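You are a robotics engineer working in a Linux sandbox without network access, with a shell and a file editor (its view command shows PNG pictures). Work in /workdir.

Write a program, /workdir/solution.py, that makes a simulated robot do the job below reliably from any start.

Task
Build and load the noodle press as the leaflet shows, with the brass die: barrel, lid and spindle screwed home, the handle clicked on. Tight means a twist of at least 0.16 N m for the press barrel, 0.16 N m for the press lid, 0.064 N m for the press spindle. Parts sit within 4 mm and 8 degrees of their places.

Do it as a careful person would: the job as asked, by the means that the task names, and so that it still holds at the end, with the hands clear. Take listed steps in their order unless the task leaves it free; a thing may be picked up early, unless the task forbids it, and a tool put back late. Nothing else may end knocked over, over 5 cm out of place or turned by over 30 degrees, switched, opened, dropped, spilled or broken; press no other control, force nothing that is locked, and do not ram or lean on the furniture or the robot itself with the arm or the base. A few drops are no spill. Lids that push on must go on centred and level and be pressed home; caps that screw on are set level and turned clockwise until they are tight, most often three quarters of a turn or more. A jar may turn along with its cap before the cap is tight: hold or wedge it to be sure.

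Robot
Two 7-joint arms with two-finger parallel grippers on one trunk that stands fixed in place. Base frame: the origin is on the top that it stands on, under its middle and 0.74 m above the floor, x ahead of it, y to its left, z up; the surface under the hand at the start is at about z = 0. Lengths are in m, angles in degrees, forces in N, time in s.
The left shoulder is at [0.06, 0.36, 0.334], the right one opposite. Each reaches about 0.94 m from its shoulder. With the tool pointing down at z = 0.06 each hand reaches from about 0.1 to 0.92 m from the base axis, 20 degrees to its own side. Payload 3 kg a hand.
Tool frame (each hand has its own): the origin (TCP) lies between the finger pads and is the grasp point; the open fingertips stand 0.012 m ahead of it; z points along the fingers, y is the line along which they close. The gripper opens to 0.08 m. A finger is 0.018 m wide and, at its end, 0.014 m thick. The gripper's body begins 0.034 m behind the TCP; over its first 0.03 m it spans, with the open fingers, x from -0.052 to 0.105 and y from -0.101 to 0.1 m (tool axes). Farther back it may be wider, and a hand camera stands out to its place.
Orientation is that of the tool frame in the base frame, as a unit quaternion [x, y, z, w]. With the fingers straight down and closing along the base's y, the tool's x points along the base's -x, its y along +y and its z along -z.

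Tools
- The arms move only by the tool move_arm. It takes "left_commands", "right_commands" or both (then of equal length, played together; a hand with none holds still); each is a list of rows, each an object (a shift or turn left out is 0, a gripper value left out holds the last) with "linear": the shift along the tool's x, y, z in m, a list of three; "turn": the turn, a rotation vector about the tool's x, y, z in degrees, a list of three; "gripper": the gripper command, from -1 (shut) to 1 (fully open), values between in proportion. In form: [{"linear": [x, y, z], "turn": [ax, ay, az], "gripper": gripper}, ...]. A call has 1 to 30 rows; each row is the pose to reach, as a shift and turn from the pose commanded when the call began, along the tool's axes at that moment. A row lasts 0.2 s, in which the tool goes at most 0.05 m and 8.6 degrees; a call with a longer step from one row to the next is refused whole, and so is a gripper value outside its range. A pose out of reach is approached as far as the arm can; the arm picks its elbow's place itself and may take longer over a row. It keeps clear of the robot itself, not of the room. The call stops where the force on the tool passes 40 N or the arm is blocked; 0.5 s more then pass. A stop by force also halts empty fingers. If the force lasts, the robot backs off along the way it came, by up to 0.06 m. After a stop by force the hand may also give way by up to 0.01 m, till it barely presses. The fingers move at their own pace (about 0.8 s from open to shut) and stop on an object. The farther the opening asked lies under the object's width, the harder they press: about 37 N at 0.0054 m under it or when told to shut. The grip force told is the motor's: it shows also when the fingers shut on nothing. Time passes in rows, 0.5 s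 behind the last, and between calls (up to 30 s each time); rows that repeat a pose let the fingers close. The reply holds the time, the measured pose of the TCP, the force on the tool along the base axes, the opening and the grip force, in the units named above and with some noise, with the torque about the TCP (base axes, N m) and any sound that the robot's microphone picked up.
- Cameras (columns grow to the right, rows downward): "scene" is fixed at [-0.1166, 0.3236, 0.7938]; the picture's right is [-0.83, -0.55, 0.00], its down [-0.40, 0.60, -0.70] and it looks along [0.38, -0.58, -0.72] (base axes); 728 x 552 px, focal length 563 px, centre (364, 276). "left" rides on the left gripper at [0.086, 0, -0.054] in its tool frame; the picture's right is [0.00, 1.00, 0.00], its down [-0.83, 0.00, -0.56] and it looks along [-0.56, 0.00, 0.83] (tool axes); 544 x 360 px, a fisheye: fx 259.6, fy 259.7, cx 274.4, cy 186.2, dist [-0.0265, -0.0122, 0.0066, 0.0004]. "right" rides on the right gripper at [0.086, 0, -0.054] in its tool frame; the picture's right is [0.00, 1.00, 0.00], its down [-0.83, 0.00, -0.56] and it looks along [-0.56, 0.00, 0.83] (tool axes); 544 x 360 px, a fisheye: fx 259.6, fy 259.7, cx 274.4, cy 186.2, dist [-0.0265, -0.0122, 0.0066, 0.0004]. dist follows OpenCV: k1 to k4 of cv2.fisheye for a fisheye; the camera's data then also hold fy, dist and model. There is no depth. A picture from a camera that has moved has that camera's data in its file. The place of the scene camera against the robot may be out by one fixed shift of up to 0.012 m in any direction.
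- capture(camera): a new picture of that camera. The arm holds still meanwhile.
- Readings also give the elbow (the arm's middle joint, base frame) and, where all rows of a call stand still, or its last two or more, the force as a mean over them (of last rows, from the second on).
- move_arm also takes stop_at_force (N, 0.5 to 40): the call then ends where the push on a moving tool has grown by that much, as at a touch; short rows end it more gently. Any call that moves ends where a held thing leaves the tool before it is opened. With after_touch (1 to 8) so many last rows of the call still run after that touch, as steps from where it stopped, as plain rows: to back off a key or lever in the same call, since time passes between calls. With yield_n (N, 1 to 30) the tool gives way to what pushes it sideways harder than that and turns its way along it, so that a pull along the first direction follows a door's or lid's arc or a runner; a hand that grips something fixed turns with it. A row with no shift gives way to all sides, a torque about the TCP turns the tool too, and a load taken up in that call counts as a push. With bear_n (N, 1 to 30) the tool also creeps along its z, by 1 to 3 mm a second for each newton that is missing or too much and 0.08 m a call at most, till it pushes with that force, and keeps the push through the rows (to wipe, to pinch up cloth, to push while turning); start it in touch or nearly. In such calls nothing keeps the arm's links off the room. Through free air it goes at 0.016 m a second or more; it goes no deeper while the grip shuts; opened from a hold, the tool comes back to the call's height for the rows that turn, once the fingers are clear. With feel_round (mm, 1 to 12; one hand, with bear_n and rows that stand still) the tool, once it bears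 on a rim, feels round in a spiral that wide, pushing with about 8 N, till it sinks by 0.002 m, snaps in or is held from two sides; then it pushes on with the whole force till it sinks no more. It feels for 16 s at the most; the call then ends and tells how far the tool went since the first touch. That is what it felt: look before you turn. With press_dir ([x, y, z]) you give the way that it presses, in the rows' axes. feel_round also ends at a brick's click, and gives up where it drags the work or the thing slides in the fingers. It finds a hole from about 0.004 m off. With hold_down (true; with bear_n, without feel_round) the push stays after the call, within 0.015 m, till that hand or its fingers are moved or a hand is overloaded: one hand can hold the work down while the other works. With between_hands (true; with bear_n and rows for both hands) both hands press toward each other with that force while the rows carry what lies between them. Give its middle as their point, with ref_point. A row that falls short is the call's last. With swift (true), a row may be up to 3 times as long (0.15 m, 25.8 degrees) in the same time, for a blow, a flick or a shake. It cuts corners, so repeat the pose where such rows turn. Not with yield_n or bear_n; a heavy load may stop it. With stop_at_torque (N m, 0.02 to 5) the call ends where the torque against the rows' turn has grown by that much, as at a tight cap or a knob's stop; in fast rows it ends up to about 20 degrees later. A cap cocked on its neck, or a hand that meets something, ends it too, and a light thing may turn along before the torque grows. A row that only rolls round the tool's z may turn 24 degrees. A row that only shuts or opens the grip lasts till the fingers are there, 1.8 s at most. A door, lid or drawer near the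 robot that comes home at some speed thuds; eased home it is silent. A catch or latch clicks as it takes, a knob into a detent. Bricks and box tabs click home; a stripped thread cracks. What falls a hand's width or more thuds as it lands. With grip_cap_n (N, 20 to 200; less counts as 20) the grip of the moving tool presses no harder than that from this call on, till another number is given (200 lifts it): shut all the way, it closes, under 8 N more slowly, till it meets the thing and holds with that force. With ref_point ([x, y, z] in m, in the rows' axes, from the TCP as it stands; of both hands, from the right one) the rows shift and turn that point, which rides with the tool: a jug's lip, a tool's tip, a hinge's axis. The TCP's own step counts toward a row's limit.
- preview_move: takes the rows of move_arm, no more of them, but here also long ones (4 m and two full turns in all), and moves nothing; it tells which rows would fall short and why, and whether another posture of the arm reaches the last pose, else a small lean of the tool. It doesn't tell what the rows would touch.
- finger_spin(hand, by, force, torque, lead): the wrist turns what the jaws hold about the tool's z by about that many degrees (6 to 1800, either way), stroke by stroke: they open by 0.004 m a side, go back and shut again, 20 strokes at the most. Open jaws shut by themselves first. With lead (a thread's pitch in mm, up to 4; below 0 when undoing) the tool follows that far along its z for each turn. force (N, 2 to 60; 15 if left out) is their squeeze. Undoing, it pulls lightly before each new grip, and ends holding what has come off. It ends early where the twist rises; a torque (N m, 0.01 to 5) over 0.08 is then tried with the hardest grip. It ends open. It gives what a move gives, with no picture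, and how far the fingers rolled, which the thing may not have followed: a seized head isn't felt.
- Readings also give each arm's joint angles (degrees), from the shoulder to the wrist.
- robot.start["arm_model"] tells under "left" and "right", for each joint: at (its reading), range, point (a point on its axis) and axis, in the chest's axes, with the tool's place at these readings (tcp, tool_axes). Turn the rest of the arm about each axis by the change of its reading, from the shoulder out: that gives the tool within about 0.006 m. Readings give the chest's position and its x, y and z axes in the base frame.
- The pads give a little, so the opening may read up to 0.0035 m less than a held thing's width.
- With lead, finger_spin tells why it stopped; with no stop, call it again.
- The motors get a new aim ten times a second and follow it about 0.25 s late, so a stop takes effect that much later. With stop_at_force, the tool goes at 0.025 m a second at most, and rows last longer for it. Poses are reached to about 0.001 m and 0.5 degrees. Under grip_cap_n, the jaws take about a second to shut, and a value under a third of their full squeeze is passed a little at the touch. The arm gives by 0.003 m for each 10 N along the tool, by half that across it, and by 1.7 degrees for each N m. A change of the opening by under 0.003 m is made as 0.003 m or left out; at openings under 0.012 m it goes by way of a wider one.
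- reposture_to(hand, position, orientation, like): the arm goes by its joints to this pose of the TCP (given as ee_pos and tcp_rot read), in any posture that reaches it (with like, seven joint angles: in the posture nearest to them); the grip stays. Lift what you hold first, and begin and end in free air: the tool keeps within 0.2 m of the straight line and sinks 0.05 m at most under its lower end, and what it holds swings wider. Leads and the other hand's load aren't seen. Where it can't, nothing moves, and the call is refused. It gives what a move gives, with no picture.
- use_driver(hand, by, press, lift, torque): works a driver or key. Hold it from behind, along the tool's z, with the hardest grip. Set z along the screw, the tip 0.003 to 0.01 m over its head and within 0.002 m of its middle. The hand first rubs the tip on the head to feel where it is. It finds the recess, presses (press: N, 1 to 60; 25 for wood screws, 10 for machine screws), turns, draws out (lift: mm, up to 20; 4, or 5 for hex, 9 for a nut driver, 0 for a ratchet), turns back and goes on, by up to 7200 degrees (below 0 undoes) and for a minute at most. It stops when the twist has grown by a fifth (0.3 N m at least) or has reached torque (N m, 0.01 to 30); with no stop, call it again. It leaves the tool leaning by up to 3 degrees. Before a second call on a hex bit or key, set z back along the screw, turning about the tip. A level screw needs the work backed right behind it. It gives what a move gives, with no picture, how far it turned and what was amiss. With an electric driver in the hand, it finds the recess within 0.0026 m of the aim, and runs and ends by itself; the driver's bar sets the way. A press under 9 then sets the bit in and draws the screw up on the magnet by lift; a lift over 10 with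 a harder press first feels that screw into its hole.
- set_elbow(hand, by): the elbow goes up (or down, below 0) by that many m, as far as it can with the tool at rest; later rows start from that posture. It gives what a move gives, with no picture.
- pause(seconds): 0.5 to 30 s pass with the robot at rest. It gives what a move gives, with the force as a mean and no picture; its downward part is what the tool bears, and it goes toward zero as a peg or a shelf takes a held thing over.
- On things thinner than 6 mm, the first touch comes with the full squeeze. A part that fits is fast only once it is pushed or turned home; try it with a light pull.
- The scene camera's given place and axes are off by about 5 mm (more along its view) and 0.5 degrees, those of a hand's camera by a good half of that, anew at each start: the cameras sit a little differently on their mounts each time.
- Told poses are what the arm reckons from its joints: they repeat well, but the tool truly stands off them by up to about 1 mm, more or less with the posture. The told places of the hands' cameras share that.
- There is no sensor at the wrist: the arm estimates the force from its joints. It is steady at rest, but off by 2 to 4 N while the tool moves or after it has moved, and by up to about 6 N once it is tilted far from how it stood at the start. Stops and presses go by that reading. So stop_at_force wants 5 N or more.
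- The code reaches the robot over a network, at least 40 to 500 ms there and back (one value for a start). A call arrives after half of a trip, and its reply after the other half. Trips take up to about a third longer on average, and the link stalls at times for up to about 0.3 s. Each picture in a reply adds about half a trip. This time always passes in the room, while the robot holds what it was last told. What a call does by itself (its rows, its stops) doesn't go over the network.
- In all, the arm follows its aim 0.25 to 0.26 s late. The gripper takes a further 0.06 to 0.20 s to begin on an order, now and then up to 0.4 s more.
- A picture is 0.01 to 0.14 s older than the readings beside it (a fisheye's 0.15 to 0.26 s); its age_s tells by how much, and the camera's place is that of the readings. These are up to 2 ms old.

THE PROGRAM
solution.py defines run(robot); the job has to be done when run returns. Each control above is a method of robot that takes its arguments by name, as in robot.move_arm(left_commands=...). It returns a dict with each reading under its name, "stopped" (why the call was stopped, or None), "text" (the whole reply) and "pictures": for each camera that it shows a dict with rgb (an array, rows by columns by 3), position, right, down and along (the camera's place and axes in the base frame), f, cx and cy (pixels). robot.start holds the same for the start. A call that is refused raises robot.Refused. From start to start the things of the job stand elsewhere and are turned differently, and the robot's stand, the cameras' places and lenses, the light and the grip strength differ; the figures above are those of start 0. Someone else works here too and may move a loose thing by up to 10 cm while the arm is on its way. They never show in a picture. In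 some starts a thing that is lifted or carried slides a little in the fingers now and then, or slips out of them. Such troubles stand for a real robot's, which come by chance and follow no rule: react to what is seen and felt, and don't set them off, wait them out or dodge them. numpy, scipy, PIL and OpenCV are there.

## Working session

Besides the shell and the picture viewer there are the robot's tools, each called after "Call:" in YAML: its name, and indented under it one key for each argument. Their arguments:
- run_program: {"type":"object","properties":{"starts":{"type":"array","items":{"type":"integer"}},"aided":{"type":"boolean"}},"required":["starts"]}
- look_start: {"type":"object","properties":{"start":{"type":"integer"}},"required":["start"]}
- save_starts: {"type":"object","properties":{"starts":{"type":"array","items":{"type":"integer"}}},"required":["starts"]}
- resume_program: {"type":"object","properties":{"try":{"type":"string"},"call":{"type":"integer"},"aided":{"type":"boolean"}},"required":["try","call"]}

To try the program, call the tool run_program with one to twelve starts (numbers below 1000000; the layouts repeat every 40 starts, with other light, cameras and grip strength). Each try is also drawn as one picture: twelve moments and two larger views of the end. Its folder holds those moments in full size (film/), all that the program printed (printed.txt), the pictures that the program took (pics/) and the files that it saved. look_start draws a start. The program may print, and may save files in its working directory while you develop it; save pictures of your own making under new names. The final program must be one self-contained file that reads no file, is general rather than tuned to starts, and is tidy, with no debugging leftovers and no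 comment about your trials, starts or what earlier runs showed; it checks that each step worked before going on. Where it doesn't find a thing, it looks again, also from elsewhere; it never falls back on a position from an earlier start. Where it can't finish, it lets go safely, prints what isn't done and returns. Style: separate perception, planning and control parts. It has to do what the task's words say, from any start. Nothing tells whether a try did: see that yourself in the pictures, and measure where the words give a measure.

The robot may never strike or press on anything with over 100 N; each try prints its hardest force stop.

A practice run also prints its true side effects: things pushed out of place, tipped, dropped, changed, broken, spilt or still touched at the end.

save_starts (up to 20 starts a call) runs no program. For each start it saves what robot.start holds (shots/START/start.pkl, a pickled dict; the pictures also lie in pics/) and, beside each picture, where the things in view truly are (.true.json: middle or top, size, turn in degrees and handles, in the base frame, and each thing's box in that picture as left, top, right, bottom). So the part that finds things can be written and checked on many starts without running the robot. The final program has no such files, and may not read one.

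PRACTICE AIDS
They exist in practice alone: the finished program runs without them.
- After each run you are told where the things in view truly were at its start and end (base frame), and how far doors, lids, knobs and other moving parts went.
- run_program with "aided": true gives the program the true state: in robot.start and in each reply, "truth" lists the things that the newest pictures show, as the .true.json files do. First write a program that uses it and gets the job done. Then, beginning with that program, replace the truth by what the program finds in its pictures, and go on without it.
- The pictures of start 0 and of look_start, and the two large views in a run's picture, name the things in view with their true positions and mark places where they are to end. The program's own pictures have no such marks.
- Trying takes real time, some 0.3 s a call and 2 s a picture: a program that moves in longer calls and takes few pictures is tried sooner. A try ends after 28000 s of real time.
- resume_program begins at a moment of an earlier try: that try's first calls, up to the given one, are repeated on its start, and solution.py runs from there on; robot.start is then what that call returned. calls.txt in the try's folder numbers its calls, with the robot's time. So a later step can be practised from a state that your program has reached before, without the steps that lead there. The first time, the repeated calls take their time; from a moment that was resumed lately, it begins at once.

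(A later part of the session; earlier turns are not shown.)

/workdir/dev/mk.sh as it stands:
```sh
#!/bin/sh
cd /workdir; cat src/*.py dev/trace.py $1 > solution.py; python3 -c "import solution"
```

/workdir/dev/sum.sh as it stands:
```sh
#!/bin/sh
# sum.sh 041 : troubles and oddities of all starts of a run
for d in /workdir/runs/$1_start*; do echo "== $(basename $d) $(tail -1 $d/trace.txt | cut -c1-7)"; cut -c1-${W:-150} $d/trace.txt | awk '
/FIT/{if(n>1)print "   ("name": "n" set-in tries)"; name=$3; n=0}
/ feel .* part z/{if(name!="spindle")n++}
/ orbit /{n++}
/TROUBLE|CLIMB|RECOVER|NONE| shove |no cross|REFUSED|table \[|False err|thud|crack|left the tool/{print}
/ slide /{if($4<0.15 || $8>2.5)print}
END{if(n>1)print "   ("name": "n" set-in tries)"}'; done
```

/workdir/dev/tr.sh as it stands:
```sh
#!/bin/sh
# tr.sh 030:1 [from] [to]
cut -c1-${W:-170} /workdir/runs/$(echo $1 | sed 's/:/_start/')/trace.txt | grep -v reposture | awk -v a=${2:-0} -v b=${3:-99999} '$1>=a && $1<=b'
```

```bash
cd /workdir && dev/sum.sh 090; grep -B3 -A3 "passed its limit" runs/090_*/trace.txt | cut -c9-190
```

```text
== 090_start212  872.7 
 175.7    move_arm stopped in row 5 (right hand): the held thing left the tool; the commanded   
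 179.0 TROUBLE the die slipped out of the fingers
 179.0 RECOVER die [0.111, 0.123, 0.058]
 226.4  slide 24 0.54 [-2.3, 0.0, 2.2] 3.7 deg err [0.8, 0.4, -1.4] tilt 4/3 (before err [0.2, -0.6, 1.3] tilt 0/3)
 479.8  slide 37 0.54 [1.7, -0.0, 3.3] 5.5 deg err [-0.2, -0.1, 1.5] tilt 6/0 (before err [0.4, -1.2, 4.3] tilt 0/0)
== 090_start213  831.9 
 706.2  plan handle right table [0.38, -0.4, 0.0] tilt 0 lean 41->41 open 0.030 cost 6.9 cpu 4.6
   (handle: 2 set-in tries)
== 090_start214  931.4 
 236.6  plan barrel left table [0.397, -0.034, 0.03] tilt 93 lean 15->15 open 0.069 cost 6.8 cpu 1.4
   (barrel: 2 set-in tries)
== 090_start215  941.0 
 206.9  plan barrel NONE
 206.9  shove barrel right top [347.0, 149.1, 70.8] [44.9, 47.0, 0.0] lean 0 swing -0 cpu 12.8
 248.9  plan barrel NONE
 248.9  shove barrel left push [258.1, 119.2, 37.9] [33.5, 10.1, 0.0] lean 20 swing -90 cpu 10.2
== 090_start216  778.6 
 352.2    move_arm stopped in row 1 (right hand): the held thing left the tool; the commanded   
== 090_start217  866.3 
 368.6    move_arm stopped in row 1 (right hand): the held thing left the tool; the commanded   
 375.0 TROUBLE the dough slipped out of the fingers
 375.0 RECOVER dough [0.381, 0.181, 0.102]
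== 090_start218  845.6 
== 090_start219  844.4 
 202.5  plan barrel NONE
 202.5  shove barrel right push [359.1, 227.5, 37.9] [-56.9, 31.4, 0.0] lean 20 swing -90 cpu 15.6
 421.7  slide 32 0.45 [-3.8, -0.0, -0.5] 3.9 deg err [0.4, 0.1, -0.1] tilt 4/5 (before err [-0.8, 1.3, 0.5] tilt 0/5)
== 090_start220  863.4 
 398.5    move_arm stopped in row 1 (left hand): the held thing left the tool; the commanded p  
 405.7  slide 29 0.36 [-2.6, 0.0, 1.1] 2.8 deg err [0.1, 0.7, -0.9] tilt 3/4 (before err [0.1, 1.9, 0.3] tilt 0/4)
== 090_start221  889.5 
== 090_start222  891.5 
 657.2    move_arm stopped in row 3 (right hand): the held thing left the tool; the commanded   
 660.6 TROUBLE the spindle slipped out of the fingers
 660.6 RECOVER spindle [0.337, 0.064, 0.195]
== 090_start223  950.0 
 231.5  plan barrel right table [0.432, 0.245, 0.03] tilt 93 lean 0->0 open 0.069 cost 3.2 cpu 3.4
   (barrel: 2 set-in tries)
_start214/trace.txt- 294.6  see 27 barrel 0.39 True err [-0.8, -1.5, 0.7] tilt 93/93
_start214/trace.txt- 308.1  gripped 28 0.36/1.00 moved [-0.1, -0.0, -0.0] 0.0 deg err [-0.4, -2.6, 0.7] tilt 93/93 gap 0.0499 
_start214/trace.txt- 318.5  slide 29 0.68 [0.0, 0.0, 0.0] 0.0 deg err [-0.1, 0.6, 2.0] tilt 0/1 (before err [-0.0, 0.6, 2.1] tilt 0/1)
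_start214/trace.txt: 327.5    move_arm stopped in row 16 (left hand): the force on the tool passed its limit at 40  
_start214/trace.txt- 327.5   feel True to 0.1199 at [309.7, -210.1, 128.4] part z 0.0705 [0.2, 4.3, -1.6]
_start214/trace.txt- 337.5  leaning 30 0.59 0.3 deg err [-0.7, -1.5, -1.2] tilt 0/0
_start214/trace.txt- 368.6    finger_spin   310.0

_start215/trace.txt- 206.9  shove barrel right top [347.0, 149.1, 70.8] [44.9, 47.0, 0.0] lean 0 swing -0 cpu 12.8
_start215/trace.txt- 225.4  see 22 barrel 0.34 True err [0.4, 1.7, 0.7] tilt 93/93
_start215/trace.txt- 235.6   feel True to 0.0588 at [347.5, 149.3, 63.9]  [0.7, -1.1, 0.5]
_start215/trace.txt: 237.2    move_arm stopped in row 6 (right hand): the force on the tool passed its limit at 40  
_start215/trace.txt- 237.2   wipe [354.2, 155.7, 63.3] [-2.1, -0.3, 1.1]
_start215/trace.txt- 248.9  see 24 barrel 0.36 True err [0.1, 0.8, 0.7] tilt 93/93
_start215/trace.txt- 248.9  plan barrel NONE

_start221/trace.txt- 232.4  see 22 barrel 0.33 True err [0.4, 0.1, 0.7] tilt 93/93
_start221/trace.txt- 246.4  gripped 23 0.32/1.00 moved [-1.2, 0.0, 0.3] 0.0 deg err [1.0, 1.3, 0.7] tilt 93/93 gap 0.0500 
_start221/trace.txt- 257.0  slide 24 0.54 [-0.2, 0.0, 0.3] 0.2 deg err [0.5, 0.1, -1.1] tilt 0/1 (before err [0.5, 0.1, -0.8] tilt 0/1)
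_start221/trace.txt: 263.4    move_arm stopped in row 18 (right hand): the force on the tool passed its limit at 4  
_start221/trace.txt- 263.4   feel True to 0.1039 at [309.5, 141.1, 109.6] part z 0.0677 [0.7, -4.9, 2.1]
_start221/trace.txt- 275.8  leaning 25 0.48 0.7 deg err [0.5, 1.9, -2.4] tilt 1/0
_start221/trace.txt- 303.2    finger_spin   310.0
```

```bash
cd /workdir && for r in $(ls runs | cut -c1-3 | sort -u | awk '$1>=41'); do n=$(ls -d runs/${r}_* | wc -l); [ $n -ge 6 ] && [ -f $(ls -d runs/${r}_* | head -1)/trace.txt ] && echo "$r n=$n $(cat runs/${r}_*/trace.txt | awk '/FIT/{name=$3} /passed its limit|passed its l/{printf "%s:%s ",name,$2}')"; done; W=170 dev/tr.sh 090:213 | awk '/FIT handle/,/END/' | head -24;  W=170 dev/tr.sh 090:223 | awk '/FIT barrel/,/FIT dough/' | head -16
```

```text
041 n=8 barrel:move_arm barrel:TROUBLE 
045 n=6 die:move_arm 
046 n=7 
048 n=6 die:move_arm barrel:move_arm barrel:TROUBLE 
050 n=12 spindle:move_arm spindle:TROUBLE die:move_arm spindle:move_arm spindle:TROUBLE 
054 n=6 
065 n=12 barrel:finger_spin 
069 n=6 
070 n=12 die:move_arm die:move_arm 
072 n=12 die:move_arm barrel:finger_spin barrel:set_elbow barrel:finger_spin die:move_arm barrel:move_arm 
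075 n=12 
076 n=12 barrel:finger_spin 
090 n=12 barrel:move_arm barrel:move_arm barrel:move_arm 
 706.2 FIT handle
 706.2  plan handle right table [0.38, -0.4, 0.0] tilt 0 lean 41->41 open 0.030 cost 6.9 cpu 4.6
 729.0    elbow [-0.0, -11.0, 12.0, 169.0, -23.0, 59.0, -32.0] -> [-0.0, -11.0, 12.0, 169.0, -23.0, 59.0, -32.0]
 730.4  see 43 handle 0.68 True err [-0.7, 1.1, -0.5] tilt 0/0 yaw 56/57.0
 739.3  gripped 44 0.36/1.00 moved [0.2, 0.0, 0.1] 0.0 deg err [-1.1, 0.8, -0.4] tilt 10/0 yaw 56/59.0 gap 0.0171 
 745.6  slide 45 0.45 [0.1, -0.0, -0.1] 0.1 deg err [0.0, 1.3, -1.0] tilt 0/10 yaw 27/30.0 (before err [0.1, 1.3, -1.1] tilt 0/10 yaw 27/30.0)
 750.8   feel True to 0.0211 at [408.1, -385.6, 22.0] part z 0.0003 [1.4, -1.9, 2.5]
 762.2  see 47 block 0.79 True err [0.5, 0.6, 0.0] tilt 0/0
 762.2  see 47 handle 0.69 True err [-0.7, 0.4, -0.5] tilt 0/0 yaw 29/29.0
 762.2  plan handle right press lean 0->0 open 0.044 cost 2.3 cpu 0.2
 768.4  see 48 handle 0.53 True err [-0.6, 0.1, -0.5] tilt 0/0 yaw 28/29.0
 778.5  gripped 49 0.33/1.00 moved [0.4, 0.0, 0.0] 0.0 deg err [-0.9, -1.2, -0.5] tilt 0/0 yaw 28/29.0 gap 0.0249 
 786.0  slide 50 0.31 [6.3, 0.0, 5.1] 1.9 deg err [0.2, -0.3, -0.6] tilt 2/1 yaw 90/90.0 (before err [0.2, 5.7, 4.5] tilt 0/1 yaw 90/90.0)
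 794.4   feel False to 0.2695 at [310.0, -54.2, 275.1] part z 0.2589 [-0.4, -2.9, 12.8]
 808.4  on_press 51 0.56/0.77 moved [0.0, 0.0, -0.3] 0.1 deg err [0.1, 0.3, -0.2] tilt 0/0 yaw 90/90.0 gap 0.0252 
 813.9    move_arm stopped in row 17 (right hand): the force on the tool changed by as much as snap 
 813.9   feel True to 0.2500 at [310.4, -59.4, 268.6]  [2.1, -2.0, 1.9]
 817.0   feel True to 0.2746 at [310.5, -59.7, 268.6]  [1.9, -0.4, -0.5]
 821.0  on_press 52 0.47/0.78 moved [-0.0, -0.0, 0.6] 0.6 deg err [-0.9, 0.3, -0.1] tilt 0/0 yaw 89/90.0 gap 0.0420 
 831.9 END
 231.5 FIT barrel
 231.5  plan barrel right table [0.432, 0.245, 0.03] tilt 93 lean 0->0 open 0.069 cost 3.2 cpu 3.4
 239.4  see 22 barrel 0.39 True err [0.5, -0.9, 0.7] tilt 93/93
 250.3  gripped 23 0.35/1.00 moved [-1.4, 0.0, 0.0] 0.0 deg err [-0.2, 0.3, 0.7] tilt 93/93 gap 0.0500 
 257.2  slide 24 0.64 [-0.1, -0.0, -0.1] 0.1 deg err [0.1, -1.0, 0.5] tilt 93/93 (before err [0.1, -1.1, 0.5] tilt 92/93)
 263.5   feel False to 0.0273 at [439.5, 203.4, 28.5] part z 0.0300 [0.5, -0.9, 0.0]
 279.1  see 26 dough 0.68 True err [-1.2, -0.4, 0.0] tilt 0/0
 279.1  see 26 barrel 0.49 True err [-1.3, -0.7, 0.7] tilt 93/93
 279.1  plan barrel right press lean 30->63 open 0.069 cost 2.4 cpu 1.1
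 288.1  see 27 barrel 0.51 True err [-0.9, -0.3, 0.7] tilt 93/93
 305.6  gripped 28 0.33/1.00 moved [-0.2, -0.0, 0.1] 0.0 deg err [-0.3, 0.0, 0.7] tilt 93/93 gap 0.0500 
 316.3  slide 29 0.72 [-0.6, 0.0, 0.1] 0.1 deg err [-0.6, -0.1, -0.1] tilt 0/0 (before err [-0.5, -0.1, 0.5] tilt 0/0)
 324.5   feel True to 0.1357 at [308.8, 40.3, 142.6] part z 0.0689 [-3.9, -0.9, -0.3]
 333.8  leaning 30 0.50 1.0 deg err [-0.2, -0.2, -2.4] tilt 1/0
 362.4    finger_spin   310.0
 363.5    elbow [47.0, 7.0, 11.0, 143.0, -3.0, 30.0, 85.0] -> [47.0, 7.0, 11.0, 143.0, -3.0, 30.0, 85.0]
```

```bash
cd /workdir && cp -r src src_090 && dev/mk.sh
```

```text
(no output)
```

Call:
run_program:
  starts: [224,225,226,227,228,229,230,231,232,233,234,235]
  aided: true

```text
start 224: the program ran to its end; ended at 949 s after 337 calls; force stops 0; side effects: none; picture: runs/091_start224/film.png
truly, at the start (base frame, m): brass vermicelli die middle [0.15, 0.134, 0.007], turned -106.0 degrees; rice dough roll middle [0.354, 0.389, 0.034], turned 95.0 degrees; press piston middle [0.491, -0.253, 0.012], turned 8.0 degrees; press barrel middle [0.36, 0.143, 0.027], turned -25.0 degrees; press lid middle [0.192, 0.012, 0.019], turned -82.0 degrees; press spindle middle [0.418, -0.142, 0.056], turned -107.0 degrees; press handle middle [0.25, -0.204, 0.012], turned -17.0 degrees; leaflet middle [0.571, 0.163, 0.133], turned -101.0 degrees; spindle block middle [0.418, -0.142, 0.015], turned 73.0 degrees; steel ribbon die middle [0.26, 0.28, 0.007], turned -90.0 degrees; dough saucer middle [0.354, 0.389, 0.007], turned 95.0 degrees
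truly, at the end (base frame, m): press barrel middle [0.31, 0.04, 0.108], turned 45.0 degrees; press lid middle [0.31, 0.04, 0.162], turned -111.0 degrees; press spindle middle [0.31, 0.04, 0.217], turned 16.0 degrees; press handle middle [0.31, 0.04, 0.264], turned 89.0 degrees
The press is built and loaded.

start 225: the program ran to its end; ended at 859 s after 352 calls; force stops 0; side effects: none; picture: runs/091_start225/film.png
truly, at the start (base frame, m): brass vermicelli die middle [0.42, 0.333, 0.007], turned 105.0 degrees; rice dough roll middle [0.321, 0.476, 0.034], turned 92.0 degrees; press piston middle [0.324, 0.263, 0.012], turned 176.0 degrees; press barrel middle [0.509, 0.444, 0.027], turned 72.0 degrees; press spindle middle [0.455, 0.047, 0.056], turned -119.0 degrees; press handle middle [0.171, 0.145, 0.012], turned 172.0 degrees; leaflet middle [0.672, 0.161, 0.133], turned -91.0 degrees; spindle block middle [0.455, 0.047, 0.015], turned 61.0 degrees; gas knob middle [0.475, 0.63, 0.014], turned -135.0 degrees; dough saucer middle [0.321, 0.476, 0.007], turned 92.0 degrees; inner cap middle [0.39, 0.635, 0.007], turned -90.0 degrees; gas knob middle [0.475, 0.705, 0.014], turned -55.0 degrees; brass inner crown middle [0.39, 0.715, 0.01], turned -90.0 degrees; steel ribbon die middle [0.26, 0.38, 0.007], turned -90.0 degrees; ring cap middle [0.275, 0.75, 0.005], turned -90.0 degrees
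truly, at the end (base frame, m): press piston middle [0.31, 0.14, 0.153], turned -110.0 degrees; press barrel middle [0.31, 0.14, 0.108], turned 15.0 degrees; press lid middle [0.31, 0.14, 0.162], turned 6.0 degrees; press spindle middle [0.31, 0.14, 0.217], turned -16.0 degrees; press handle middle [0.31, 0.14, 0.264], turned -90.0 degrees
The press is built and loaded.

start 226: the program ran to its end; ended at 935 s after 341 calls; force stops 1, the hardest at 40 N; side effects: none; picture: runs/091_start226/film.png
truly, at the start (base frame, m): brass vermicelli die middle [0.155, 0.202, 0.007], turned 110.0 degrees; rice dough roll middle [0.379, 0.34, 0.034], turned 83.0 degrees; press piston middle [0.312, -0.193, 0.012], turned -43.0 degrees; press barrel middle [0.435, 0.137, 0.027], turned 48.0 degrees; press lid middle [0.118, -0.003, 0.019], turned -56.0 degrees; press spindle middle [0.461, -0.019, 0.056], turned -128.0 degrees; press handle middle [0.248, -0.115, 0.012], turned 170.0 degrees; leaflet middle [0.637, 0.174, 0.133], turned -92.0 degrees; spindle block middle [0.461, -0.019, 0.015], turned 52.0 degrees; dough saucer middle [0.379, 0.34, 0.007], turned 83.0 degrees; gas knob middle [0.475, 0.63, 0.014], turned -135.0 degrees; steel ribbon die middle [0.26, 0.38, 0.007], turned -90.0 degrees
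truly, at the end (base frame, m): press barrel middle [0.31, 0.14, 0.108], turned -120.0 degrees; press lid middle [0.31, 0.14, 0.162], turned -163.0 degrees; press spindle middle [0.31, 0.14, 0.217], turned -15.0 degrees; press handle middle [0.31, 0.14, 0.264], turned -89.0 degrees
The press is built and loaded.

start 227: the program ran to its end; ended at 916 s after 322 calls; force stops 1, the hardest at 40 N; side effects: none; picture: runs/091_start227/film.png
truly, at the start (base frame, m): brass vermicelli die middle [0.371, -0.069, 0.007], turned 167.0 degrees; rice dough roll middle [0.373, 0.189, 0.034], turned 114.0 degrees; press piston middle [0.149, -0.096, 0.012], turned 149.0 degrees; press barrel middle [0.283, -0.041, 0.027], turned -68.0 degrees; press lid middle [0.218, -0.48, 0.019], turned 58.0 degrees; press spindle middle [0.42, -0.292, 0.056], turned -84.0 degrees; press handle middle [0.488, -0.498, 0.012], turned -11.0 degrees; leaflet middle [0.666, -0.101, 0.133], turned -92.0 degrees; spindle block middle [0.42, -0.292, 0.015], turned 96.0 degrees; dough saucer middle [0.373, 0.189, 0.007], turned 114.0 degrees; steel ribbon die middle [0.26, 0.08, 0.007], turned -90.0 degrees
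truly, at the end (base frame, m): press barrel middle [0.31, -0.16, 0.108], turned 15.0 degrees; press lid middle [0.31, -0.16, 0.162], turned 163.0 degrees; press spindle middle [0.31, -0.16, 0.217], turned 0.0 degrees; press handle middle [0.31, -0.16, 0.264], turned 90.0 degrees
The press is built and loaded.

start 228: the program ran to its end; ended at 808 s after 324 calls; force stops 0; side effects: none; picture: runs/091_start228/film.png
truly, at the start (base frame, m): brass vermicelli die middle [0.339, 0.092, 0.007], turned 83.0 degrees; rice dough roll middle [0.306, 0.285, 0.034], turned 88.0 degrees; press piston middle [0.195, -0.273, 0.012], turned -54.0 degrees; press barrel middle [0.37, 0.011, 0.027], turned 2.0 degrees; press lid middle [0.082, -0.175, 0.019], turned 87.0 degrees; press spindle middle [0.31, -0.188, 0.056], turned -115.0 degrees; press handle middle [0.287, -0.417, 0.012], turned -81.0 degrees; leaflet middle [0.563, -0.049, 0.133], turned -92.0 degrees; spindle block middle [0.31, -0.188, 0.015], turned 65.0 degrees
truly, at the end (base frame, m): press barrel middle [0.26, -0.06, 0.108], turned 30.0 degrees; press lid middle [0.26, -0.06, 0.162], turned 24.0 degrees; press spindle middle [0.26, -0.06, 0.217], turned 1.0 degrees; press handle middle [0.26, -0.06, 0.264], turned 90.0 degrees
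The press is built and loaded.

start 229: the program ran to its end; ended at 925 s after 363 calls; force stops 0; side effects: none; picture: runs/091_start229/film.png
truly, at the start (base frame, m): brass vermicelli die middle [0.375, -0.12, 0.007], turned 83.0 degrees; rice dough roll middle [0.249, 0.185, 0.034], turned 109.0 degrees; press piston middle [0.461, -0.307, 0.012], turned -24.0 degrees; press barrel middle [0.311, 0.008, 0.027], turned 108.0 degrees; press lid middle [0.222, -0.281, 0.019], turned 164.0 degrees; press spindle middle [0.246, -0.37, 0.056], turned -95.0 degrees; press handle middle [0.192, -0.549, 0.012], turned -15.0 degrees; leaflet middle [0.603, -0.033, 0.133], turned -83.0 degrees; spindle block middle [0.246, -0.37, 0.015], turned 85.0 degrees
truly, at the end (base frame, m): press barrel middle [0.26, -0.16, 0.108], turned 139.0 degrees; press lid middle [0.26, -0.16, 0.162], turned 164.0 degrees; press spindle middle [0.26, -0.16, 0.217], turned 42.0 degrees; press handle middle [0.26, -0.16, 0.264], turned 89.0 degrees
The press is built and loaded.

start 230: the program ran to its end; ended at 855 s after 328 calls; force stops 0; side effects: none; picture: runs/091_start230/film.png
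truly, at the start (base frame, m): brass vermicelli die middle [0.184, 0.049, 0.007], turned -13.0 degrees; rice dough roll middle [0.42, 0.23, 0.034], turned 108.0 degrees; press piston middle [0.329, -0.467, 0.012], turned 54.0 degrees; press barrel middle [0.423, -0.001, 0.027], turned -2.0 degrees; press lid middle [0.22, -0.053, 0.019], turned -104.0 degrees; press spindle middle [0.45, -0.206, 0.056], turned -126.0 degrees; press handle middle [0.535, -0.453, 0.012], turned 126.0 degrees; leaflet middle [0.655, 0.038, 0.133], turned -89.0 degrees; spindle block middle [0.45, -0.206, 0.015], turned 54.0 degrees
truly, at the end (base frame, m): press barrel middle [0.31, -0.06, 0.108], turned 32.0 degrees; press lid middle [0.31, -0.06, 0.162], turned -92.0 degrees; press spindle middle [0.31, -0.06, 0.217], turned -30.0 degrees; press handle middle [0.31, -0.06, 0.264], turned -90.0 degrees
The press is built and loaded.

start 231: the program ran to its end; ended at 846 s after 330 calls; force stops 0; side effects: none; picture: runs/091_start231/film.png
truly, at the start (base frame, m): brass vermicelli die middle [0.374, -0.075, 0.007], turned -125.0 degrees; rice dough roll middle [0.408, 0.319, 0.034], turned 63.0 degrees; press piston middle [0.175, -0.065, 0.012], turned 22.0 degrees; press barrel middle [0.292, 0.118, 0.027], turned -139.0 degrees; press lid middle [0.438, -0.165, 0.019], turned 95.0 degrees; press spindle middle [0.243, -0.179, 0.056], turned -76.0 degrees; press handle middle [0.426, -0.28, 0.012], turned 146.0 degrees; leaflet middle [0.654, 0.004, 0.133], turned -93.0 degrees; spindle block middle [0.243, -0.179, 0.015], turned 104.0 degrees
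truly, at the end (base frame, m): press barrel middle [0.31, -0.01, 0.108], turned 90.0 degrees; press lid middle [0.31, -0.01, 0.162], turned 125.0 degrees; press spindle middle [0.31, -0.01, 0.217], turned -123.0 degrees; press handle middle [0.31, -0.01, 0.264], turned 90.0 degrees
The press is built and loaded.

start 232: the program ran to its end; ended at 822 s after 326 calls; force stops 0; side effects: none; picture: runs/091_start232/film.png
truly, at the start (base frame, m): brass vermicelli die middle [0.408, 0.222, 0.007], turned 20.0 degrees; rice dough roll middle [0.39, 0.431, 0.034], turned 94.0 degrees; press piston middle [0.194, 0.058, 0.012], turned -31.0 degrees; press barrel middle [0.221, 0.253, 0.027], turned -12.0 degrees; press lid middle [0.4, 0.098, 0.019], turned -159.0 degrees; press spindle middle [0.399, -0.014, 0.056], turned -62.0 degrees; press handle middle [0.221, -0.21, 0.012], turned 22.0 degrees; dough saucer middle [0.39, 0.431, 0.007], turned 94.0 degrees; leaflet middle [0.676, 0.172, 0.133], turned -89.0 degrees; steel ribbon die middle [0.26, 0.38, 0.007], turned -90.0 degrees; spindle block middle [0.399, -0.014, 0.015], turned 118.0 degrees; gas knob middle [0.475, 0.63, 0.014], turned -135.0 degrees; inner cap middle [0.39, 0.635, 0.007], turned -90.0 degrees
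truly, at the end (base frame, m): press barrel middle [0.31, 0.14, 0.108], turned -30.0 degrees; press lid middle [0.31, 0.14, 0.162], turned 155.0 degrees; press spindle middle [0.31, 0.14, 0.217], turned 45.0 degrees; press handle middle [0.31, 0.14, 0.264], turned 91.0 degrees
The press is built and loaded.

start 233: the program ran to its end; ended at 847 s after 354 calls; force stops 0; side effects: none; picture: runs/091_start233/film.png
truly, at the start (base frame, m): brass vermicelli die middle [0.465, 0.077, 0.007], turned 81.0 degrees; rice dough roll middle [0.4, 0.285, 0.034], turned 81.0 degrees; press piston middle [0.24, 0.045, 0.012], turned 3.0 degrees; press barrel middle [0.245, -0.062, 0.027], turned 54.0 degrees; press lid middle [0.457, -0.222, 0.019], turned -169.0 degrees; press spindle middle [0.406, -0.12, 0.056], turned -59.0 degrees; press handle middle [0.256, -0.498, 0.012], turned 10.0 degrees; leaflet middle [0.636, -0.084, 0.133], turned -84.0 degrees; spindle block middle [0.406, -0.12, 0.015], turned 121.0 degrees
truly, at the end (base frame, m): press barrel middle [0.31, -0.06, 0.108], turned 60.0 degrees; press lid middle [0.31, -0.06, 0.162], turned -154.0 degrees; press spindle middle [0.31, -0.06, 0.217], turned 126.0 degrees; press handle middle [0.31, -0.06, 0.264], turned 90.0 degrees
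The press is built and loaded.

start 234: the program ran to its end; ended at 795 s after 314 calls; force stops 0; side effects: none; picture: runs/091_start234/film.png
truly, at the start (base frame, m): brass vermicelli die middle [0.129, 0.0, 0.007], turned -9.0 degrees; rice dough roll middle [0.426, 0.37, 0.034], turned 96.0 degrees; press piston middle [0.47, 0.148, 0.012], turned -106.0 degrees; press barrel middle [0.431, 0.244, 0.027], turned -159.0 degrees; press lid middle [0.221, -0.131, 0.019], turned -12.0 degrees; press spindle middle [0.42, -0.007, 0.056], turned -74.0 degrees; press handle middle [0.414, -0.153, 0.012], turned -152.0 degrees; leaflet middle [0.637, 0.145, 0.133], turned -97.0 degrees; dough saucer middle [0.426, 0.37, 0.007], turned 96.0 degrees; steel ribbon die middle [0.26, 0.38, 0.007], turned -90.0 degrees; spindle block middle [0.42, -0.007, 0.015], turned 106.0 degrees
truly, at the end (base frame, m): press piston middle [0.31, 0.14, 0.153], turned 0.0 degrees; press barrel middle [0.31, 0.14, 0.108], turned -15.0 degrees; press lid middle [0.31, 0.14, 0.162], turned 18.0 degrees; press spindle middle [0.31, 0.14, 0.217], turned 46.0 degrees; press handle middle [0.31, 0.14, 0.264], turned -90.0 degrees
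The press is built and loaded.

start 235: the program ran to its end; ended at 795 s after 319 calls; force stops 0; side effects: none; picture: runs/091_start235/film.png
truly, at the start (base frame, m): rice dough roll middle [0.403, 0.146, 0.034], turned 110.0 degrees; press piston middle [0.325, -0.238, 0.012], turned -41.0 degrees; press barrel middle [0.185, -0.12, 0.027], turned 116.0 degrees; press lid middle [0.445, -0.239, 0.019], turned 142.0 degrees; press spindle middle [0.401, -0.343, 0.056], turned -68.0 degrees; press handle middle [0.348, -0.484, 0.012], turned 126.0 degrees; leaflet middle [0.618, -0.085, 0.133], turned -93.0 degrees; spindle block middle [0.401, -0.343, 0.015], turned 112.0 degrees; dough saucer middle [0.403, 0.146, 0.007], turned 110.0 degrees
truly, at the end (base frame, m): press barrel middle [0.31, -0.16, 0.108], turned -30.0 degrees; press lid middle [0.31, -0.16, 0.162], turned 5.0 degrees; press spindle middle [0.31, -0.16, 0.217], turned 0.0 degrees; press handle middle [0.31, -0.16, 0.264], turned -90.0 degrees
The press is built and loaded.
```

```bash
cd /workdir && W=130 dev/sum.sh 091
```

```text
== 091_start224  948.7 
 238.2  plan barrel NONE
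 238.2  shove barrel right push [335.8, 95.1, 37.9] [27.4, 59.0, 0.0] lean 20 swing 0 cpu 10.7
== 091_start225  859.4 
== 091_start226  934.6 
== 091_start227  916.1 
== 091_start228  808.3 
== 091_start229  925.4 
 234.0  plan barrel left table [0.342, -0.022, 0.03] tilt 93 lean 5->5 open 0.058 cost 4.8 cpu 3.1
   (barrel: 2 set-in tries)
== 091_start230  854.7 
== 091_start231  846.2 
== 091_start232  822.1 
== 091_start233  847.1 
 185.8  plan barrel NONE
 185.8  shove barrel left top [245.2, -62.5, 70.8] [-36.0, -54.1, 0.0] lean 0 swing 90 cpu 11.0
   (spindle: 2 set-in tries)
== 091_start234  794.5 
== 091_start235  795.2 
```

```bash
cd /workdir && grep -B2 -A3 "passed its l" runs/091_*/trace.txt | cut -c9-190; W=170 dev/tr.sh 091:233 | awk '/FIT spindle/,/FIT handle/' | head -16
```

```text
_start226/trace.txt- 193.7  gripped 19 0.64/1.00 moved [-0.2, 0.0, 0.0] 0.0 deg err [0.0, -0.1, 0.0] tilt 0/0 gap 0.0430 
_start226/trace.txt- 200.3  slide 20 0.67 [-0.2, 0.0, 0.1] 0.1 deg err [-0.2, 0.2, -1.0] tilt 0/0 (before err [-0.2, -0.0, -0.9] tilt 0/0)
_start226/trace.txt: 205.6    move_arm stopped in row 12 (right hand): the force on the tool passed its limit at 4  
_start226/trace.txt- 205.6   feel True to 0.0815 at [310.0, 139.4, 87.5] part z 0.0670 [0.4, 1.1, 1.0]
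_start226/trace.txt- 225.2   feel False to 0.0900 at [310.1, 139.6, 93.4]  [-1.6, -2.0, 7.2]
_start226/trace.txt- 228.5  on_press 21 0.81/0.93 moved [0.0, 0.0, 0.0] 0.0 deg err [0.4, -0.4, -0.0] tilt 0/0 gap 0.0559 

_start227/trace.txt- 200.6  slide 20 0.48 [-0.8, 0.0, 0.7] 0.6 deg err [0.7, 0.4, -0.5] tilt 0/0 (before err [0.9, 1.1, 0.2] tilt 0/0)
_start227/trace.txt- 209.9   feel True to 0.0795 at [311.4, -158.8, 88.5] part z 0.0707 [-1.0, 1.7, 0.0]
_start227/trace.txt: 212.0    move_arm stopped in row 1 (left hand): the force on the tool passed its limit at 40 N (the readings are from after the stop); the commanded pose is now 
_start227/trace.txt- 212.0   round [-1.0, 0.4, -3.4] [310.4, -158.4, 85.1] part z 0.0673 [0.3, 2.7, -0.8]
_start227/trace.txt- 231.2   feel False to 0.0900 at [311.9, -160.1, 93.6]  [-2.2, -0.5, 5.1]
_start227/trace.txt- 234.8  on_press 21 0.73/0.97 moved [-0.0, 0.0, 0.2] 0.0 deg err [1.5, 0.3, -0.2] tilt 0/0 gap 0.0562 
 592.3 FIT spindle
 592.3  plan spindle left press lean 0->0 open 0.038 cost 1.7 cpu 0.3
 598.5  see 42 block 0.09 True err [1.3, -2.2, 0.0] tilt 0/0
 598.5  see 42 spindle 0.28 True err [1.5, -2.0, -0.0] tilt 0/0 yaw 29/-59.0
 610.2  gripped 43 0.57/1.00 moved [0.9, -0.0, 0.0] 0.0 deg err [2.1, -1.9, -0.0] tilt 0/0 yaw 29/-59.0 gap 0.0195 
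 621.1  slide 44 0.51 [0.8, 0.0, 0.1] 0.5 deg err [-2.4, 0.1, 0.2] tilt 0/0 yaw -135/136.0 (before err [-2.1, -0.0, 0.3] tilt 0/0 yaw -135/136.0)
 621.1  hanging 44 0.45/1.00 moved [-6.9, -1.7, -0.3] 5.1 deg err [-0.1, -1.2, 0.3] tilt 5/0 yaw -135/136.0 gap 0.0195 (before err [-2.4, 0.1, 0.2] tilt 0/0 yaw -135/136.
 626.7   feel True to 0.2524 at [311.4, -61.6, 258.6] part z 0.1796 [1.9, -0.3, 0.0]
 633.0   orbit [315.7, -61.3, 179.2] [-1.3, -0.3, 5.6]
 635.2   feel False to 0.2643 at [310.8, -61.2, 262.4] part z 0.1834 [1.7, -1.0, -2.2]
 645.6   feel False to 0.2754 at [312.0, -60.4, 273.4] part z 0.1943 [1.5, 0.6, -0.6]
 645.6  slide 45 0.45 [-2.7, 0.0, -0.7] 2.3 deg err [-1.2, 0.4, 0.8] tilt 2/3 yaw -135/135.0 (before err [-1.9, 0.6, 0.2] tilt 4/3 yaw -135/135.0)
 645.6  hanging 45 0.44/1.00 moved [-2.6, -2.7, -0.2] 2.7 deg err [-0.6, -0.8, 0.8] tilt 1/3 yaw -135/135.0 gap 0.0195 (before err [-1.2, 0.4, 0.8] tilt 2/3 yaw -135/135.
 650.7   feel True to 0.2516 at [313.3, -60.4, 258.4] part z 0.1792 [1.6, 0.3, 0.5]
 657.1   orbit [312.0, -60.0, 176.8] [-7.5, 0.7, 5.9]
 658.8   feel True to 0.2620 at [309.1, -60.8, 256.0] part z 0.1768 [-1.8, -0.3, 0.3]
```

Call:
run_program:
  starts: [236,237,238,239,240,241,242,243,244,245,246,247]
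  aided: true

```text
start 236: the program ran to its end; ended at 878 s after 361 calls; force stops 0; side effects: none; picture: runs/092_start236/film.png
truly, at the start (base frame, m): brass vermicelli die middle [0.345, 0.291, 0.007], turned 154.0 degrees; rice dough roll middle [0.337, 0.429, 0.034], turned 107.0 degrees; press piston middle [0.133, -0.046, 0.012], turned -27.0 degrees; press barrel middle [0.416, 0.062, 0.027], turned -95.0 degrees; press lid middle [0.436, -0.103, 0.019], turned 18.0 degrees; press spindle middle [0.332, -0.097, 0.056], turned -86.0 degrees; press handle middle [0.331, -0.283, 0.012], turned -157.0 degrees; leaflet middle [0.599, 0.055, 0.133], turned -93.0 degrees; spindle block middle [0.332, -0.097, 0.015], turned 94.0 degrees
truly, at the end (base frame, m): press barrel middle [0.26, 0.09, 0.108], turned -180.0 degrees; press lid middle [0.26, 0.09, 0.162], turned 91.0 degrees; press spindle middle [0.26, 0.09, 0.217], turned 43.0 degrees; press handle middle [0.26, 0.09, 0.264], turned -91.0 degrees
Trying again, as the piston slipped out of the fingers.
The press is built and loaded.

start 237: the program ran to its end; ended at 807 s after 324 calls; force stops 0; side effects: none; picture: runs/092_start237/film.png
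truly, at the start (base frame, m): brass vermicelli die middle [0.225, 0.072, 0.007], turned -167.0 degrees; rice dough roll middle [0.367, 0.36, 0.034], turned 84.0 degrees; press piston middle [0.437, -0.238, 0.012], turned 107.0 degrees; press barrel middle [0.367, 0.235, 0.027], turned 130.0 degrees; press lid middle [0.26, -0.159, 0.019], turned -2.0 degrees; press spindle middle [0.384, -0.018, 0.056], turned -62.0 degrees; press handle middle [0.443, 0.092, 0.012], turned 157.0 degrees; leaflet middle [0.665, 0.082, 0.133], turned -90.0 degrees; spindle block middle [0.384, -0.018, 0.015], turned 118.0 degrees; dough saucer middle [0.367, 0.36, 0.007], turned 84.0 degrees
truly, at the end (base frame, m): press barrel middle [0.31, 0.14, 0.108], turned -45.0 degrees; press lid middle [0.31, 0.14, 0.162], turned 27.0 degrees; press spindle middle [0.31, 0.14, 0.217], turned 45.0 degrees; press handle middle [0.31, 0.14, 0.264], turned 91.0 degrees
The press is built and loaded.

start 238: the program ran to its end; ended at 842 s after 328 calls; force stops 0; side effects: none; picture: runs/092_start238/film.png
truly, at the start (base frame, m): brass vermicelli die middle [0.379, 0.108, 0.007], turned 129.0 degrees; rice dough roll middle [0.415, 0.276, 0.034], turned 108.0 degrees; press piston middle [0.274, -0.168, 0.012], turned 76.0 degrees; press barrel middle [0.192, 0.079, 0.027], turned -50.0 degrees; press spindle middle [0.44, 0.009, 0.056], turned -74.0 degrees; press handle middle [0.446, -0.156, 0.012], turned -69.0 degrees; leaflet middle [0.652, 0.161, 0.133], turned -91.0 degrees; spindle block middle [0.44, 0.009, 0.015], turned 106.0 degrees; dough saucer middle [0.415, 0.276, 0.007], turned 108.0 degrees
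truly, at the end (base frame, m): press barrel middle [0.31, 0.04, 0.108], turned 60.0 degrees; press lid middle [0.31, 0.04, 0.162], turned -109.0 degrees; press spindle middle [0.31, 0.04, 0.217], turned -30.0 degrees; press handle middle [0.31, 0.04, 0.264], turned -89.0 degrees
The press is built and loaded.

start 239: the program ran to its end; ended at 898 s after 323 calls; force stops 0; side effects: none; picture: runs/092_start239/film.png
truly, at the start (base frame, m): brass vermicelli die middle [0.393, 0.216, 0.007], turned -84.0 degrees; rice dough roll middle [0.392, 0.432, 0.034], turned 68.0 degrees; press piston middle [0.393, 0.064, 0.012], turned -9.0 degrees; press barrel middle [0.47, 0.308, 0.027], turned -179.0 degrees; press lid middle [0.18, -0.043, 0.019], turned 113.0 degrees; press spindle middle [0.383, -0.043, 0.056], turned -83.0 degrees; press handle middle [0.502, -0.252, 0.012], turned -102.0 degrees; leaflet middle [0.659, 0.196, 0.133], turned -92.0 degrees; dough saucer middle [0.392, 0.432, 0.007], turned 68.0 degrees; steel ribbon die middle [0.26, 0.38, 0.007], turned -90.0 degrees; spindle block middle [0.383, -0.042, 0.015], turned 97.0 degrees
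truly, at the end (base frame, m): rice dough roll middle [0.308, 0.14, 0.111], turned 8.0 degrees; press piston middle [0.31, 0.14, 0.153], turned -39.0 degrees; press barrel middle [0.31, 0.14, 0.108], turned 23.0 degrees; press lid middle [0.31, 0.14, 0.162], turned 98.0 degrees; press spindle middle [0.31, 0.14, 0.217], turned -15.0 degrees; press handle middle [0.31, 0.14, 0.264], turned -90.0 degrees
The press is built and loaded.

start 240: the program ran to its end; ended at 851 s after 331 calls; force stops 0; side effects: none; picture: runs/092_start240/film.png
truly, at the start (base frame, m): brass vermicelli die middle [0.134, 0.054, 0.007], turned -128.0 degrees; rice dough roll middle [0.38, 0.066, 0.034], turned 111.0 degrees; press piston middle [0.14, -0.108, 0.012], turned 167.0 degrees; press barrel middle [0.367, -0.062, 0.027], turned 86.0 degrees; press lid middle [0.225, -0.331, 0.019], turned 156.0 degrees; press spindle middle [0.353, -0.299, 0.056], turned -58.0 degrees; press handle middle [0.439, -0.402, 0.012], turned 172.0 degrees; leaflet middle [0.583, -0.124, 0.133], turned -91.0 degrees; spindle block middle [0.353, -0.299, 0.015], turned 122.0 degrees; dough saucer middle [0.38, 0.066, 0.007], turned 111.0 degrees
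truly, at the end (base frame, m): press barrel middle [0.31, -0.16, 0.108], turned 30.0 degrees; press lid middle [0.31, -0.16, 0.162], turned -83.0 degrees; press spindle middle [0.31, -0.16, 0.217], turned 119.0 degrees; press handle middle [0.31, -0.16, 0.264], turned -90.0 degrees
The press is built and loaded.

start 241: the program ran to its end; ended at 866 s after 321 calls; force stops 0; side effects: none; picture: runs/092_start241/film.png
truly, at the start (base frame, m): brass vermicelli die middle [0.235, -0.04, 0.007], turned 38.0 degrees; rice dough roll middle [0.373, 0.429, 0.034], turned 103.0 degrees; press piston middle [0.448, -0.112, 0.012], turned -172.0 degrees; press barrel middle [0.345, 0.285, 0.027], turned -50.0 degrees; press lid middle [0.471, 0.045, 0.019], turned 99.0 degrees; press spindle middle [0.347, 0.014, 0.056], turned -95.0 degrees; press handle middle [0.265, -0.148, 0.012], turned 149.0 degrees; leaflet middle [0.641, 0.078, 0.133], turned -92.0 degrees; spindle block middle [0.347, 0.014, 0.015], turned 85.0 degrees
truly, at the end (base frame, m): press barrel middle [0.31, 0.14, 0.108], turned 15.0 degrees; press lid middle [0.31, 0.14, 0.162], turned -158.0 degrees; press spindle middle [0.31, 0.14, 0.217], turned -100.0 degrees; press handle middle [0.31, 0.14, 0.264], turned 92.0 degrees
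The press is built and loaded.

start 242: the program ran to its end; ended at 864 s after 317 calls; force stops 0; side effects: none; picture: runs/092_start242/film.png
truly, at the start (base frame, m): brass vermicelli die middle [0.143, 0.004, 0.007], turned 14.0 degrees; rice dough roll middle [0.385, 0.087, 0.034], turned 114.0 degrees; press piston middle [0.414, -0.145, 0.012], turned 98.0 degrees; press barrel middle [0.406, -0.041, 0.027], turned -6.0 degrees; press lid middle [0.229, -0.487, 0.019], turned -57.0 degrees; press spindle middle [0.273, -0.292, 0.056], turned -99.0 degrees; press handle middle [0.43, -0.586, 0.012], turned 145.0 degrees; leaflet middle [0.593, -0.138, 0.133], turned -96.0 degrees; spindle block middle [0.273, -0.292, 0.015], turned 81.0 degrees; dough saucer middle [0.385, 0.087, 0.007], turned 114.0 degrees
truly, at the end (base frame, m): press barrel middle [0.26, -0.16, 0.108], turned 30.0 degrees; press lid middle [0.26, -0.16, 0.162], turned 30.0 degrees; press spindle middle [0.26, -0.16, 0.217], turned -2.0 degrees; press handle middle [0.26, -0.16, 0.264], turned -90.0 degrees
The press is built and loaded.

start 243: the program ran to its end; ended at 854 s after 350 calls; force stops 0; side effects: none; picture: runs/092_start243/film.png
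truly, at the start (base frame, m): brass vermicelli die middle [0.555, 0.203, 0.007], turned 120.0 degrees; rice dough roll middle [0.354, 0.221, 0.034], turned 100.0 degrees; press piston middle [0.391, -0.322, 0.012], turned 59.0 degrees; press barrel middle [0.196, -0.201, 0.027], turned 166.0 degrees; press lid middle [0.344, 0.032, 0.019], turned -91.0 degrees; press spindle middle [0.357, -0.193, 0.056], turned -87.0 degrees; press handle middle [0.228, -0.313, 0.012], turned -16.0 degrees; leaflet middle [0.593, -0.128, 0.133], turned -86.0 degrees; spindle block middle [0.357, -0.193, 0.015], turned 93.0 degrees; dough saucer middle [0.354, 0.221, 0.007], turned 100.0 degrees; steel ribbon die middle [0.26, 0.18, 0.007], turned -90.0 degrees; gas knob middle [0.475, 0.43, 0.014], turned -135.0 degrees
truly, at the end (base frame, m): press barrel middle [0.31, -0.06, 0.108], turned 60.0 degrees; press lid middle [0.31, -0.06, 0.162], turned -78.0 degrees; press spindle middle [0.31, -0.06, 0.217], turned 15.0 degrees; press handle middle [0.31, -0.06, 0.264], turned 89.0 degrees
The press is built and loaded.

start 244: the program ran to its end; ended at 909 s after 353 calls; force stops 0; side effects: none; picture: runs/092_start244/film.png
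truly, at the start (base frame, m): brass vermicelli die middle [0.483, 0.097, 0.007], turned 103.0 degrees; rice dough roll middle [0.374, 0.306, 0.034], turned 68.0 degrees; press piston middle [0.301, -0.27, 0.012], turned -105.0 degrees; press barrel middle [0.432, -0.093, 0.027], turned 10.0 degrees; press lid middle [0.186, -0.018, 0.019], turned 55.0 degrees; press spindle middle [0.282, -0.142, 0.056], turned -105.0 degrees; press handle middle [0.385, -0.406, 0.012], turned -62.0 degrees; leaflet middle [0.646, -0.098, 0.133], turned -92.0 degrees; dough saucer middle [0.374, 0.306, 0.007], turned 68.0 degrees; steel ribbon die middle [0.26, 0.23, 0.007], turned -90.0 degrees; spindle block middle [0.282, -0.142, 0.015], turned 75.0 degrees
truly, at the end (base frame, m): press barrel middle [0.31, -0.01, 0.108], turned 173.0 degrees; press lid middle [0.31, -0.01, 0.162], turned 21.0 degrees; press spindle middle [0.31, -0.01, 0.217], turned -50.0 degrees; press handle middle [0.31, -0.01, 0.264], turned -90.0 degrees
The press is built and loaded.

start 245: the program ran to its end; ended at 776 s after 317 calls; force stops 0; side effects: none; picture: runs/092_start245/film.png
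truly, at the start (base frame, m): brass vermicelli die middle [0.248, -0.26, 0.007], turned 35.0 degrees; rice dough roll middle [0.355, 0.221, 0.034], turned 95.0 degrees; press piston middle [0.479, -0.155, 0.012], turned 136.0 degrees; press barrel middle [0.476, 0.122, 0.027], turned -55.0 degrees; press lid middle [0.471, 0.005, 0.019], turned 79.0 degrees; press spindle middle [0.374, -0.265, 0.056], turned -126.0 degrees; press handle middle [0.465, -0.402, 0.012], turned 146.0 degrees; leaflet middle [0.648, -0.16, 0.133], turned -91.0 degrees; spindle block middle [0.374, -0.265, 0.015], turned 54.0 degrees
truly, at the end (base frame, m): press barrel middle [0.31, -0.11, 0.108], turned 30.0 degrees; press lid middle [0.31, -0.11, 0.162], turned 18.0 degrees; press spindle middle [0.31, -0.11, 0.217], turned -61.0 degrees; press handle middle [0.31, -0.11, 0.264], turned -90.0 degrees
The press is built and loaded.

start 246: the program ran to its end; ended at 831 s after 357 calls; force stops 0; side effects: none; picture: runs/092_start246/film.png
truly, at the start (base frame, m): brass vermicelli die middle [0.4, -0.202, 0.007], turned 161.0 degrees; rice dough roll middle [0.364, 0.228, 0.034], turned 86.0 degrees; press piston middle [0.486, -0.2, 0.012], turned -8.0 degrees; press barrel middle [0.458, -0.044, 0.028], turned 22.0 degrees; press lid middle [0.321, -0.398, 0.019], turned -134.0 degrees; press spindle middle [0.404, -0.287, 0.056], turned -97.0 degrees; press handle middle [0.131, -0.142, 0.012], turned -165.0 degrees; leaflet middle [0.63, -0.138, 0.133], turned -90.0 degrees; spindle block middle [0.404, -0.287, 0.015], turned 83.0 degrees
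truly, at the end (base frame, m): press barrel middle [0.31, -0.11, 0.108], turned -32.0 degrees; press lid middle [0.31, -0.11, 0.162], turned -47.0 degrees; press spindle middle [0.31, -0.11, 0.217], turned 0.0 degrees; press handle middle [0.31, -0.11, 0.264], turned -90.0 degrees
Trying again, as the fingers did not get hold of the piston.
The press is built and loaded.

start 247: the program ran to its end; ended at 956 s after 334 calls; force stops 0; side effects: none; picture: runs/092_start247/film.png
truly, at the start (base frame, m): brass vermicelli die middle [0.386, 0.185, 0.007], turned 150.0 degrees; rice dough roll middle [0.433, 0.319, 0.034], turned 101.0 degrees; press piston middle [0.46, -0.082, 0.012], turned 78.0 degrees; press barrel middle [0.421, 0.085, 0.027], turned -123.0 degrees; press lid middle [0.182, 0.016, 0.019], turned -143.0 degrees; press spindle middle [0.364, -0.039, 0.056], turned -94.0 degrees; press handle middle [0.246, -0.138, 0.012], turned -47.0 degrees; leaflet middle [0.653, 0.162, 0.133], turned -88.0 degrees; dough saucer middle [0.433, 0.319, 0.007], turned 101.0 degrees; spindle block middle [0.364, -0.039, 0.015], turned 86.0 degrees; steel ribbon die middle [0.26, 0.38, 0.007], turned -90.0 degrees
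truly, at the end (base frame, m): press barrel middle [0.31, 0.14, 0.108], turned -45.0 degrees; press lid middle [0.31, 0.14, 0.162], turned 157.0 degrees; press spindle middle [0.31, 0.14, 0.217], turned 44.0 degrees; press handle middle [0.31, 0.14, 0.264], turned -91.0 degrees
The press is built and loaded.
```

```bash
cd /workdir && W=130 dev/sum.sh 092
```

```text
== 092_start236  878.3 
 365.7    move_arm stopped in row 1 (right hand): the held thing left the tool; the commanded   
 387.0  slide 30 0.26 [-1.4, -0.0, -1.9] 3.6 deg err [0.9, -1.2, 0.2] tilt 4/5 (before err [0.6, -0.2, -2.0] tilt 1/5)
   (dough: 3 set-in tries)
 438.9    move_arm stopped in row 5 (left hand): the held thing left the tool; the commanded p  
 442.4 TROUBLE the piston slipped out of the fingers
 442.4 RECOVER piston [0.131, -0.045, 0.065]
== 092_start237  806.9 
== 092_start238  841.9 
 593.2   no cross left [0.31, 0.04, 0.21] [-62.0, 32.0, 111.0, 150.0, -40.0, 51.0, -197.0] -> [0.42, 0.44, 0.36] [-13.0, -33.0, -0
 593.2   no cross left [0.31, 0.04, 0.21] [-62.0, 32.0, 111.0, 150.0, -40.0, 51.0, -197.0] -> [0.31, 0.04, 0.4] [52.0, -27.0, -0.0
 593.2   CLIMB left [0.31, 0.04, 0.21]
== 092_start239  898.2 
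== 092_start240  850.7 
== 092_start241  866.1 
 656.5  slide 41 0.55 [-2.5, -0.0, -0.8] 2.6 deg err [0.7, 0.2, 0.4] tilt 2/0 yaw 75/-15.0 (before err [1.0, 0.3, -0.4] tilt 0/0 y
== 092_start242  863.9 
== 092_start243  854.0 
 201.2  plan barrel left table [0.552, 0.216, 0.03] tilt 93 lean 15->15 open 0.069 cost 3.4 cpu 2.6
   (barrel: 2 set-in tries)
== 092_start244  909.0 
 288.9  slide 27 0.62 [-0.2, 0.0, 9.0] 6.6 deg err [-1.0, -0.5, -0.6] tilt 7/6 (before err [0.8, 2.7, -0.5] tilt 0/6)
== 092_start245  776.3 
== 092_start246  831.2 
 175.2  slide 21 0.54 [1.0, 0.0, -0.2] 6.1 deg err [-0.1, -0.6, -0.1] tilt 6/5 (before err [-0.2, -0.9, -0.3] tilt 0/5)
 184.2  slide 22 0.53 [-0.2, 0.0, 0.7] 5.6 deg err [-0.4, -1.7, -1.1] tilt 1/0 (before err [-0.2, -0.8, -0.4] tilt 6/0)
 190.5  slide 23 0.51 [0.7, 0.0, 0.2] 7.7 deg err [-0.4, -1.3, -0.6] tilt 2/2 (before err [-0.3, -1.0, -0.4] tilt 6/2)
 196.0  slide 24 0.50 [1.2, 0.0, -0.1] 8.2 deg err [-0.6, -1.2, -0.0] tilt 1/0 (before err [-0.6, -1.4, -0.1] tilt 8/0)
   (die: 9 set-in tries)
 448.9 TROUBLE the fingers did not get hold of the piston
 448.9 RECOVER piston [0.487, -0.198, 0.024]
== 092_start247  955.5 
 246.1  plan barrel NONE
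 246.1  shove barrel right top [421.0, 87.1, 70.8] [54.7, 83.7, 0.0] lean 0 swing 0 cpu 24.8
```

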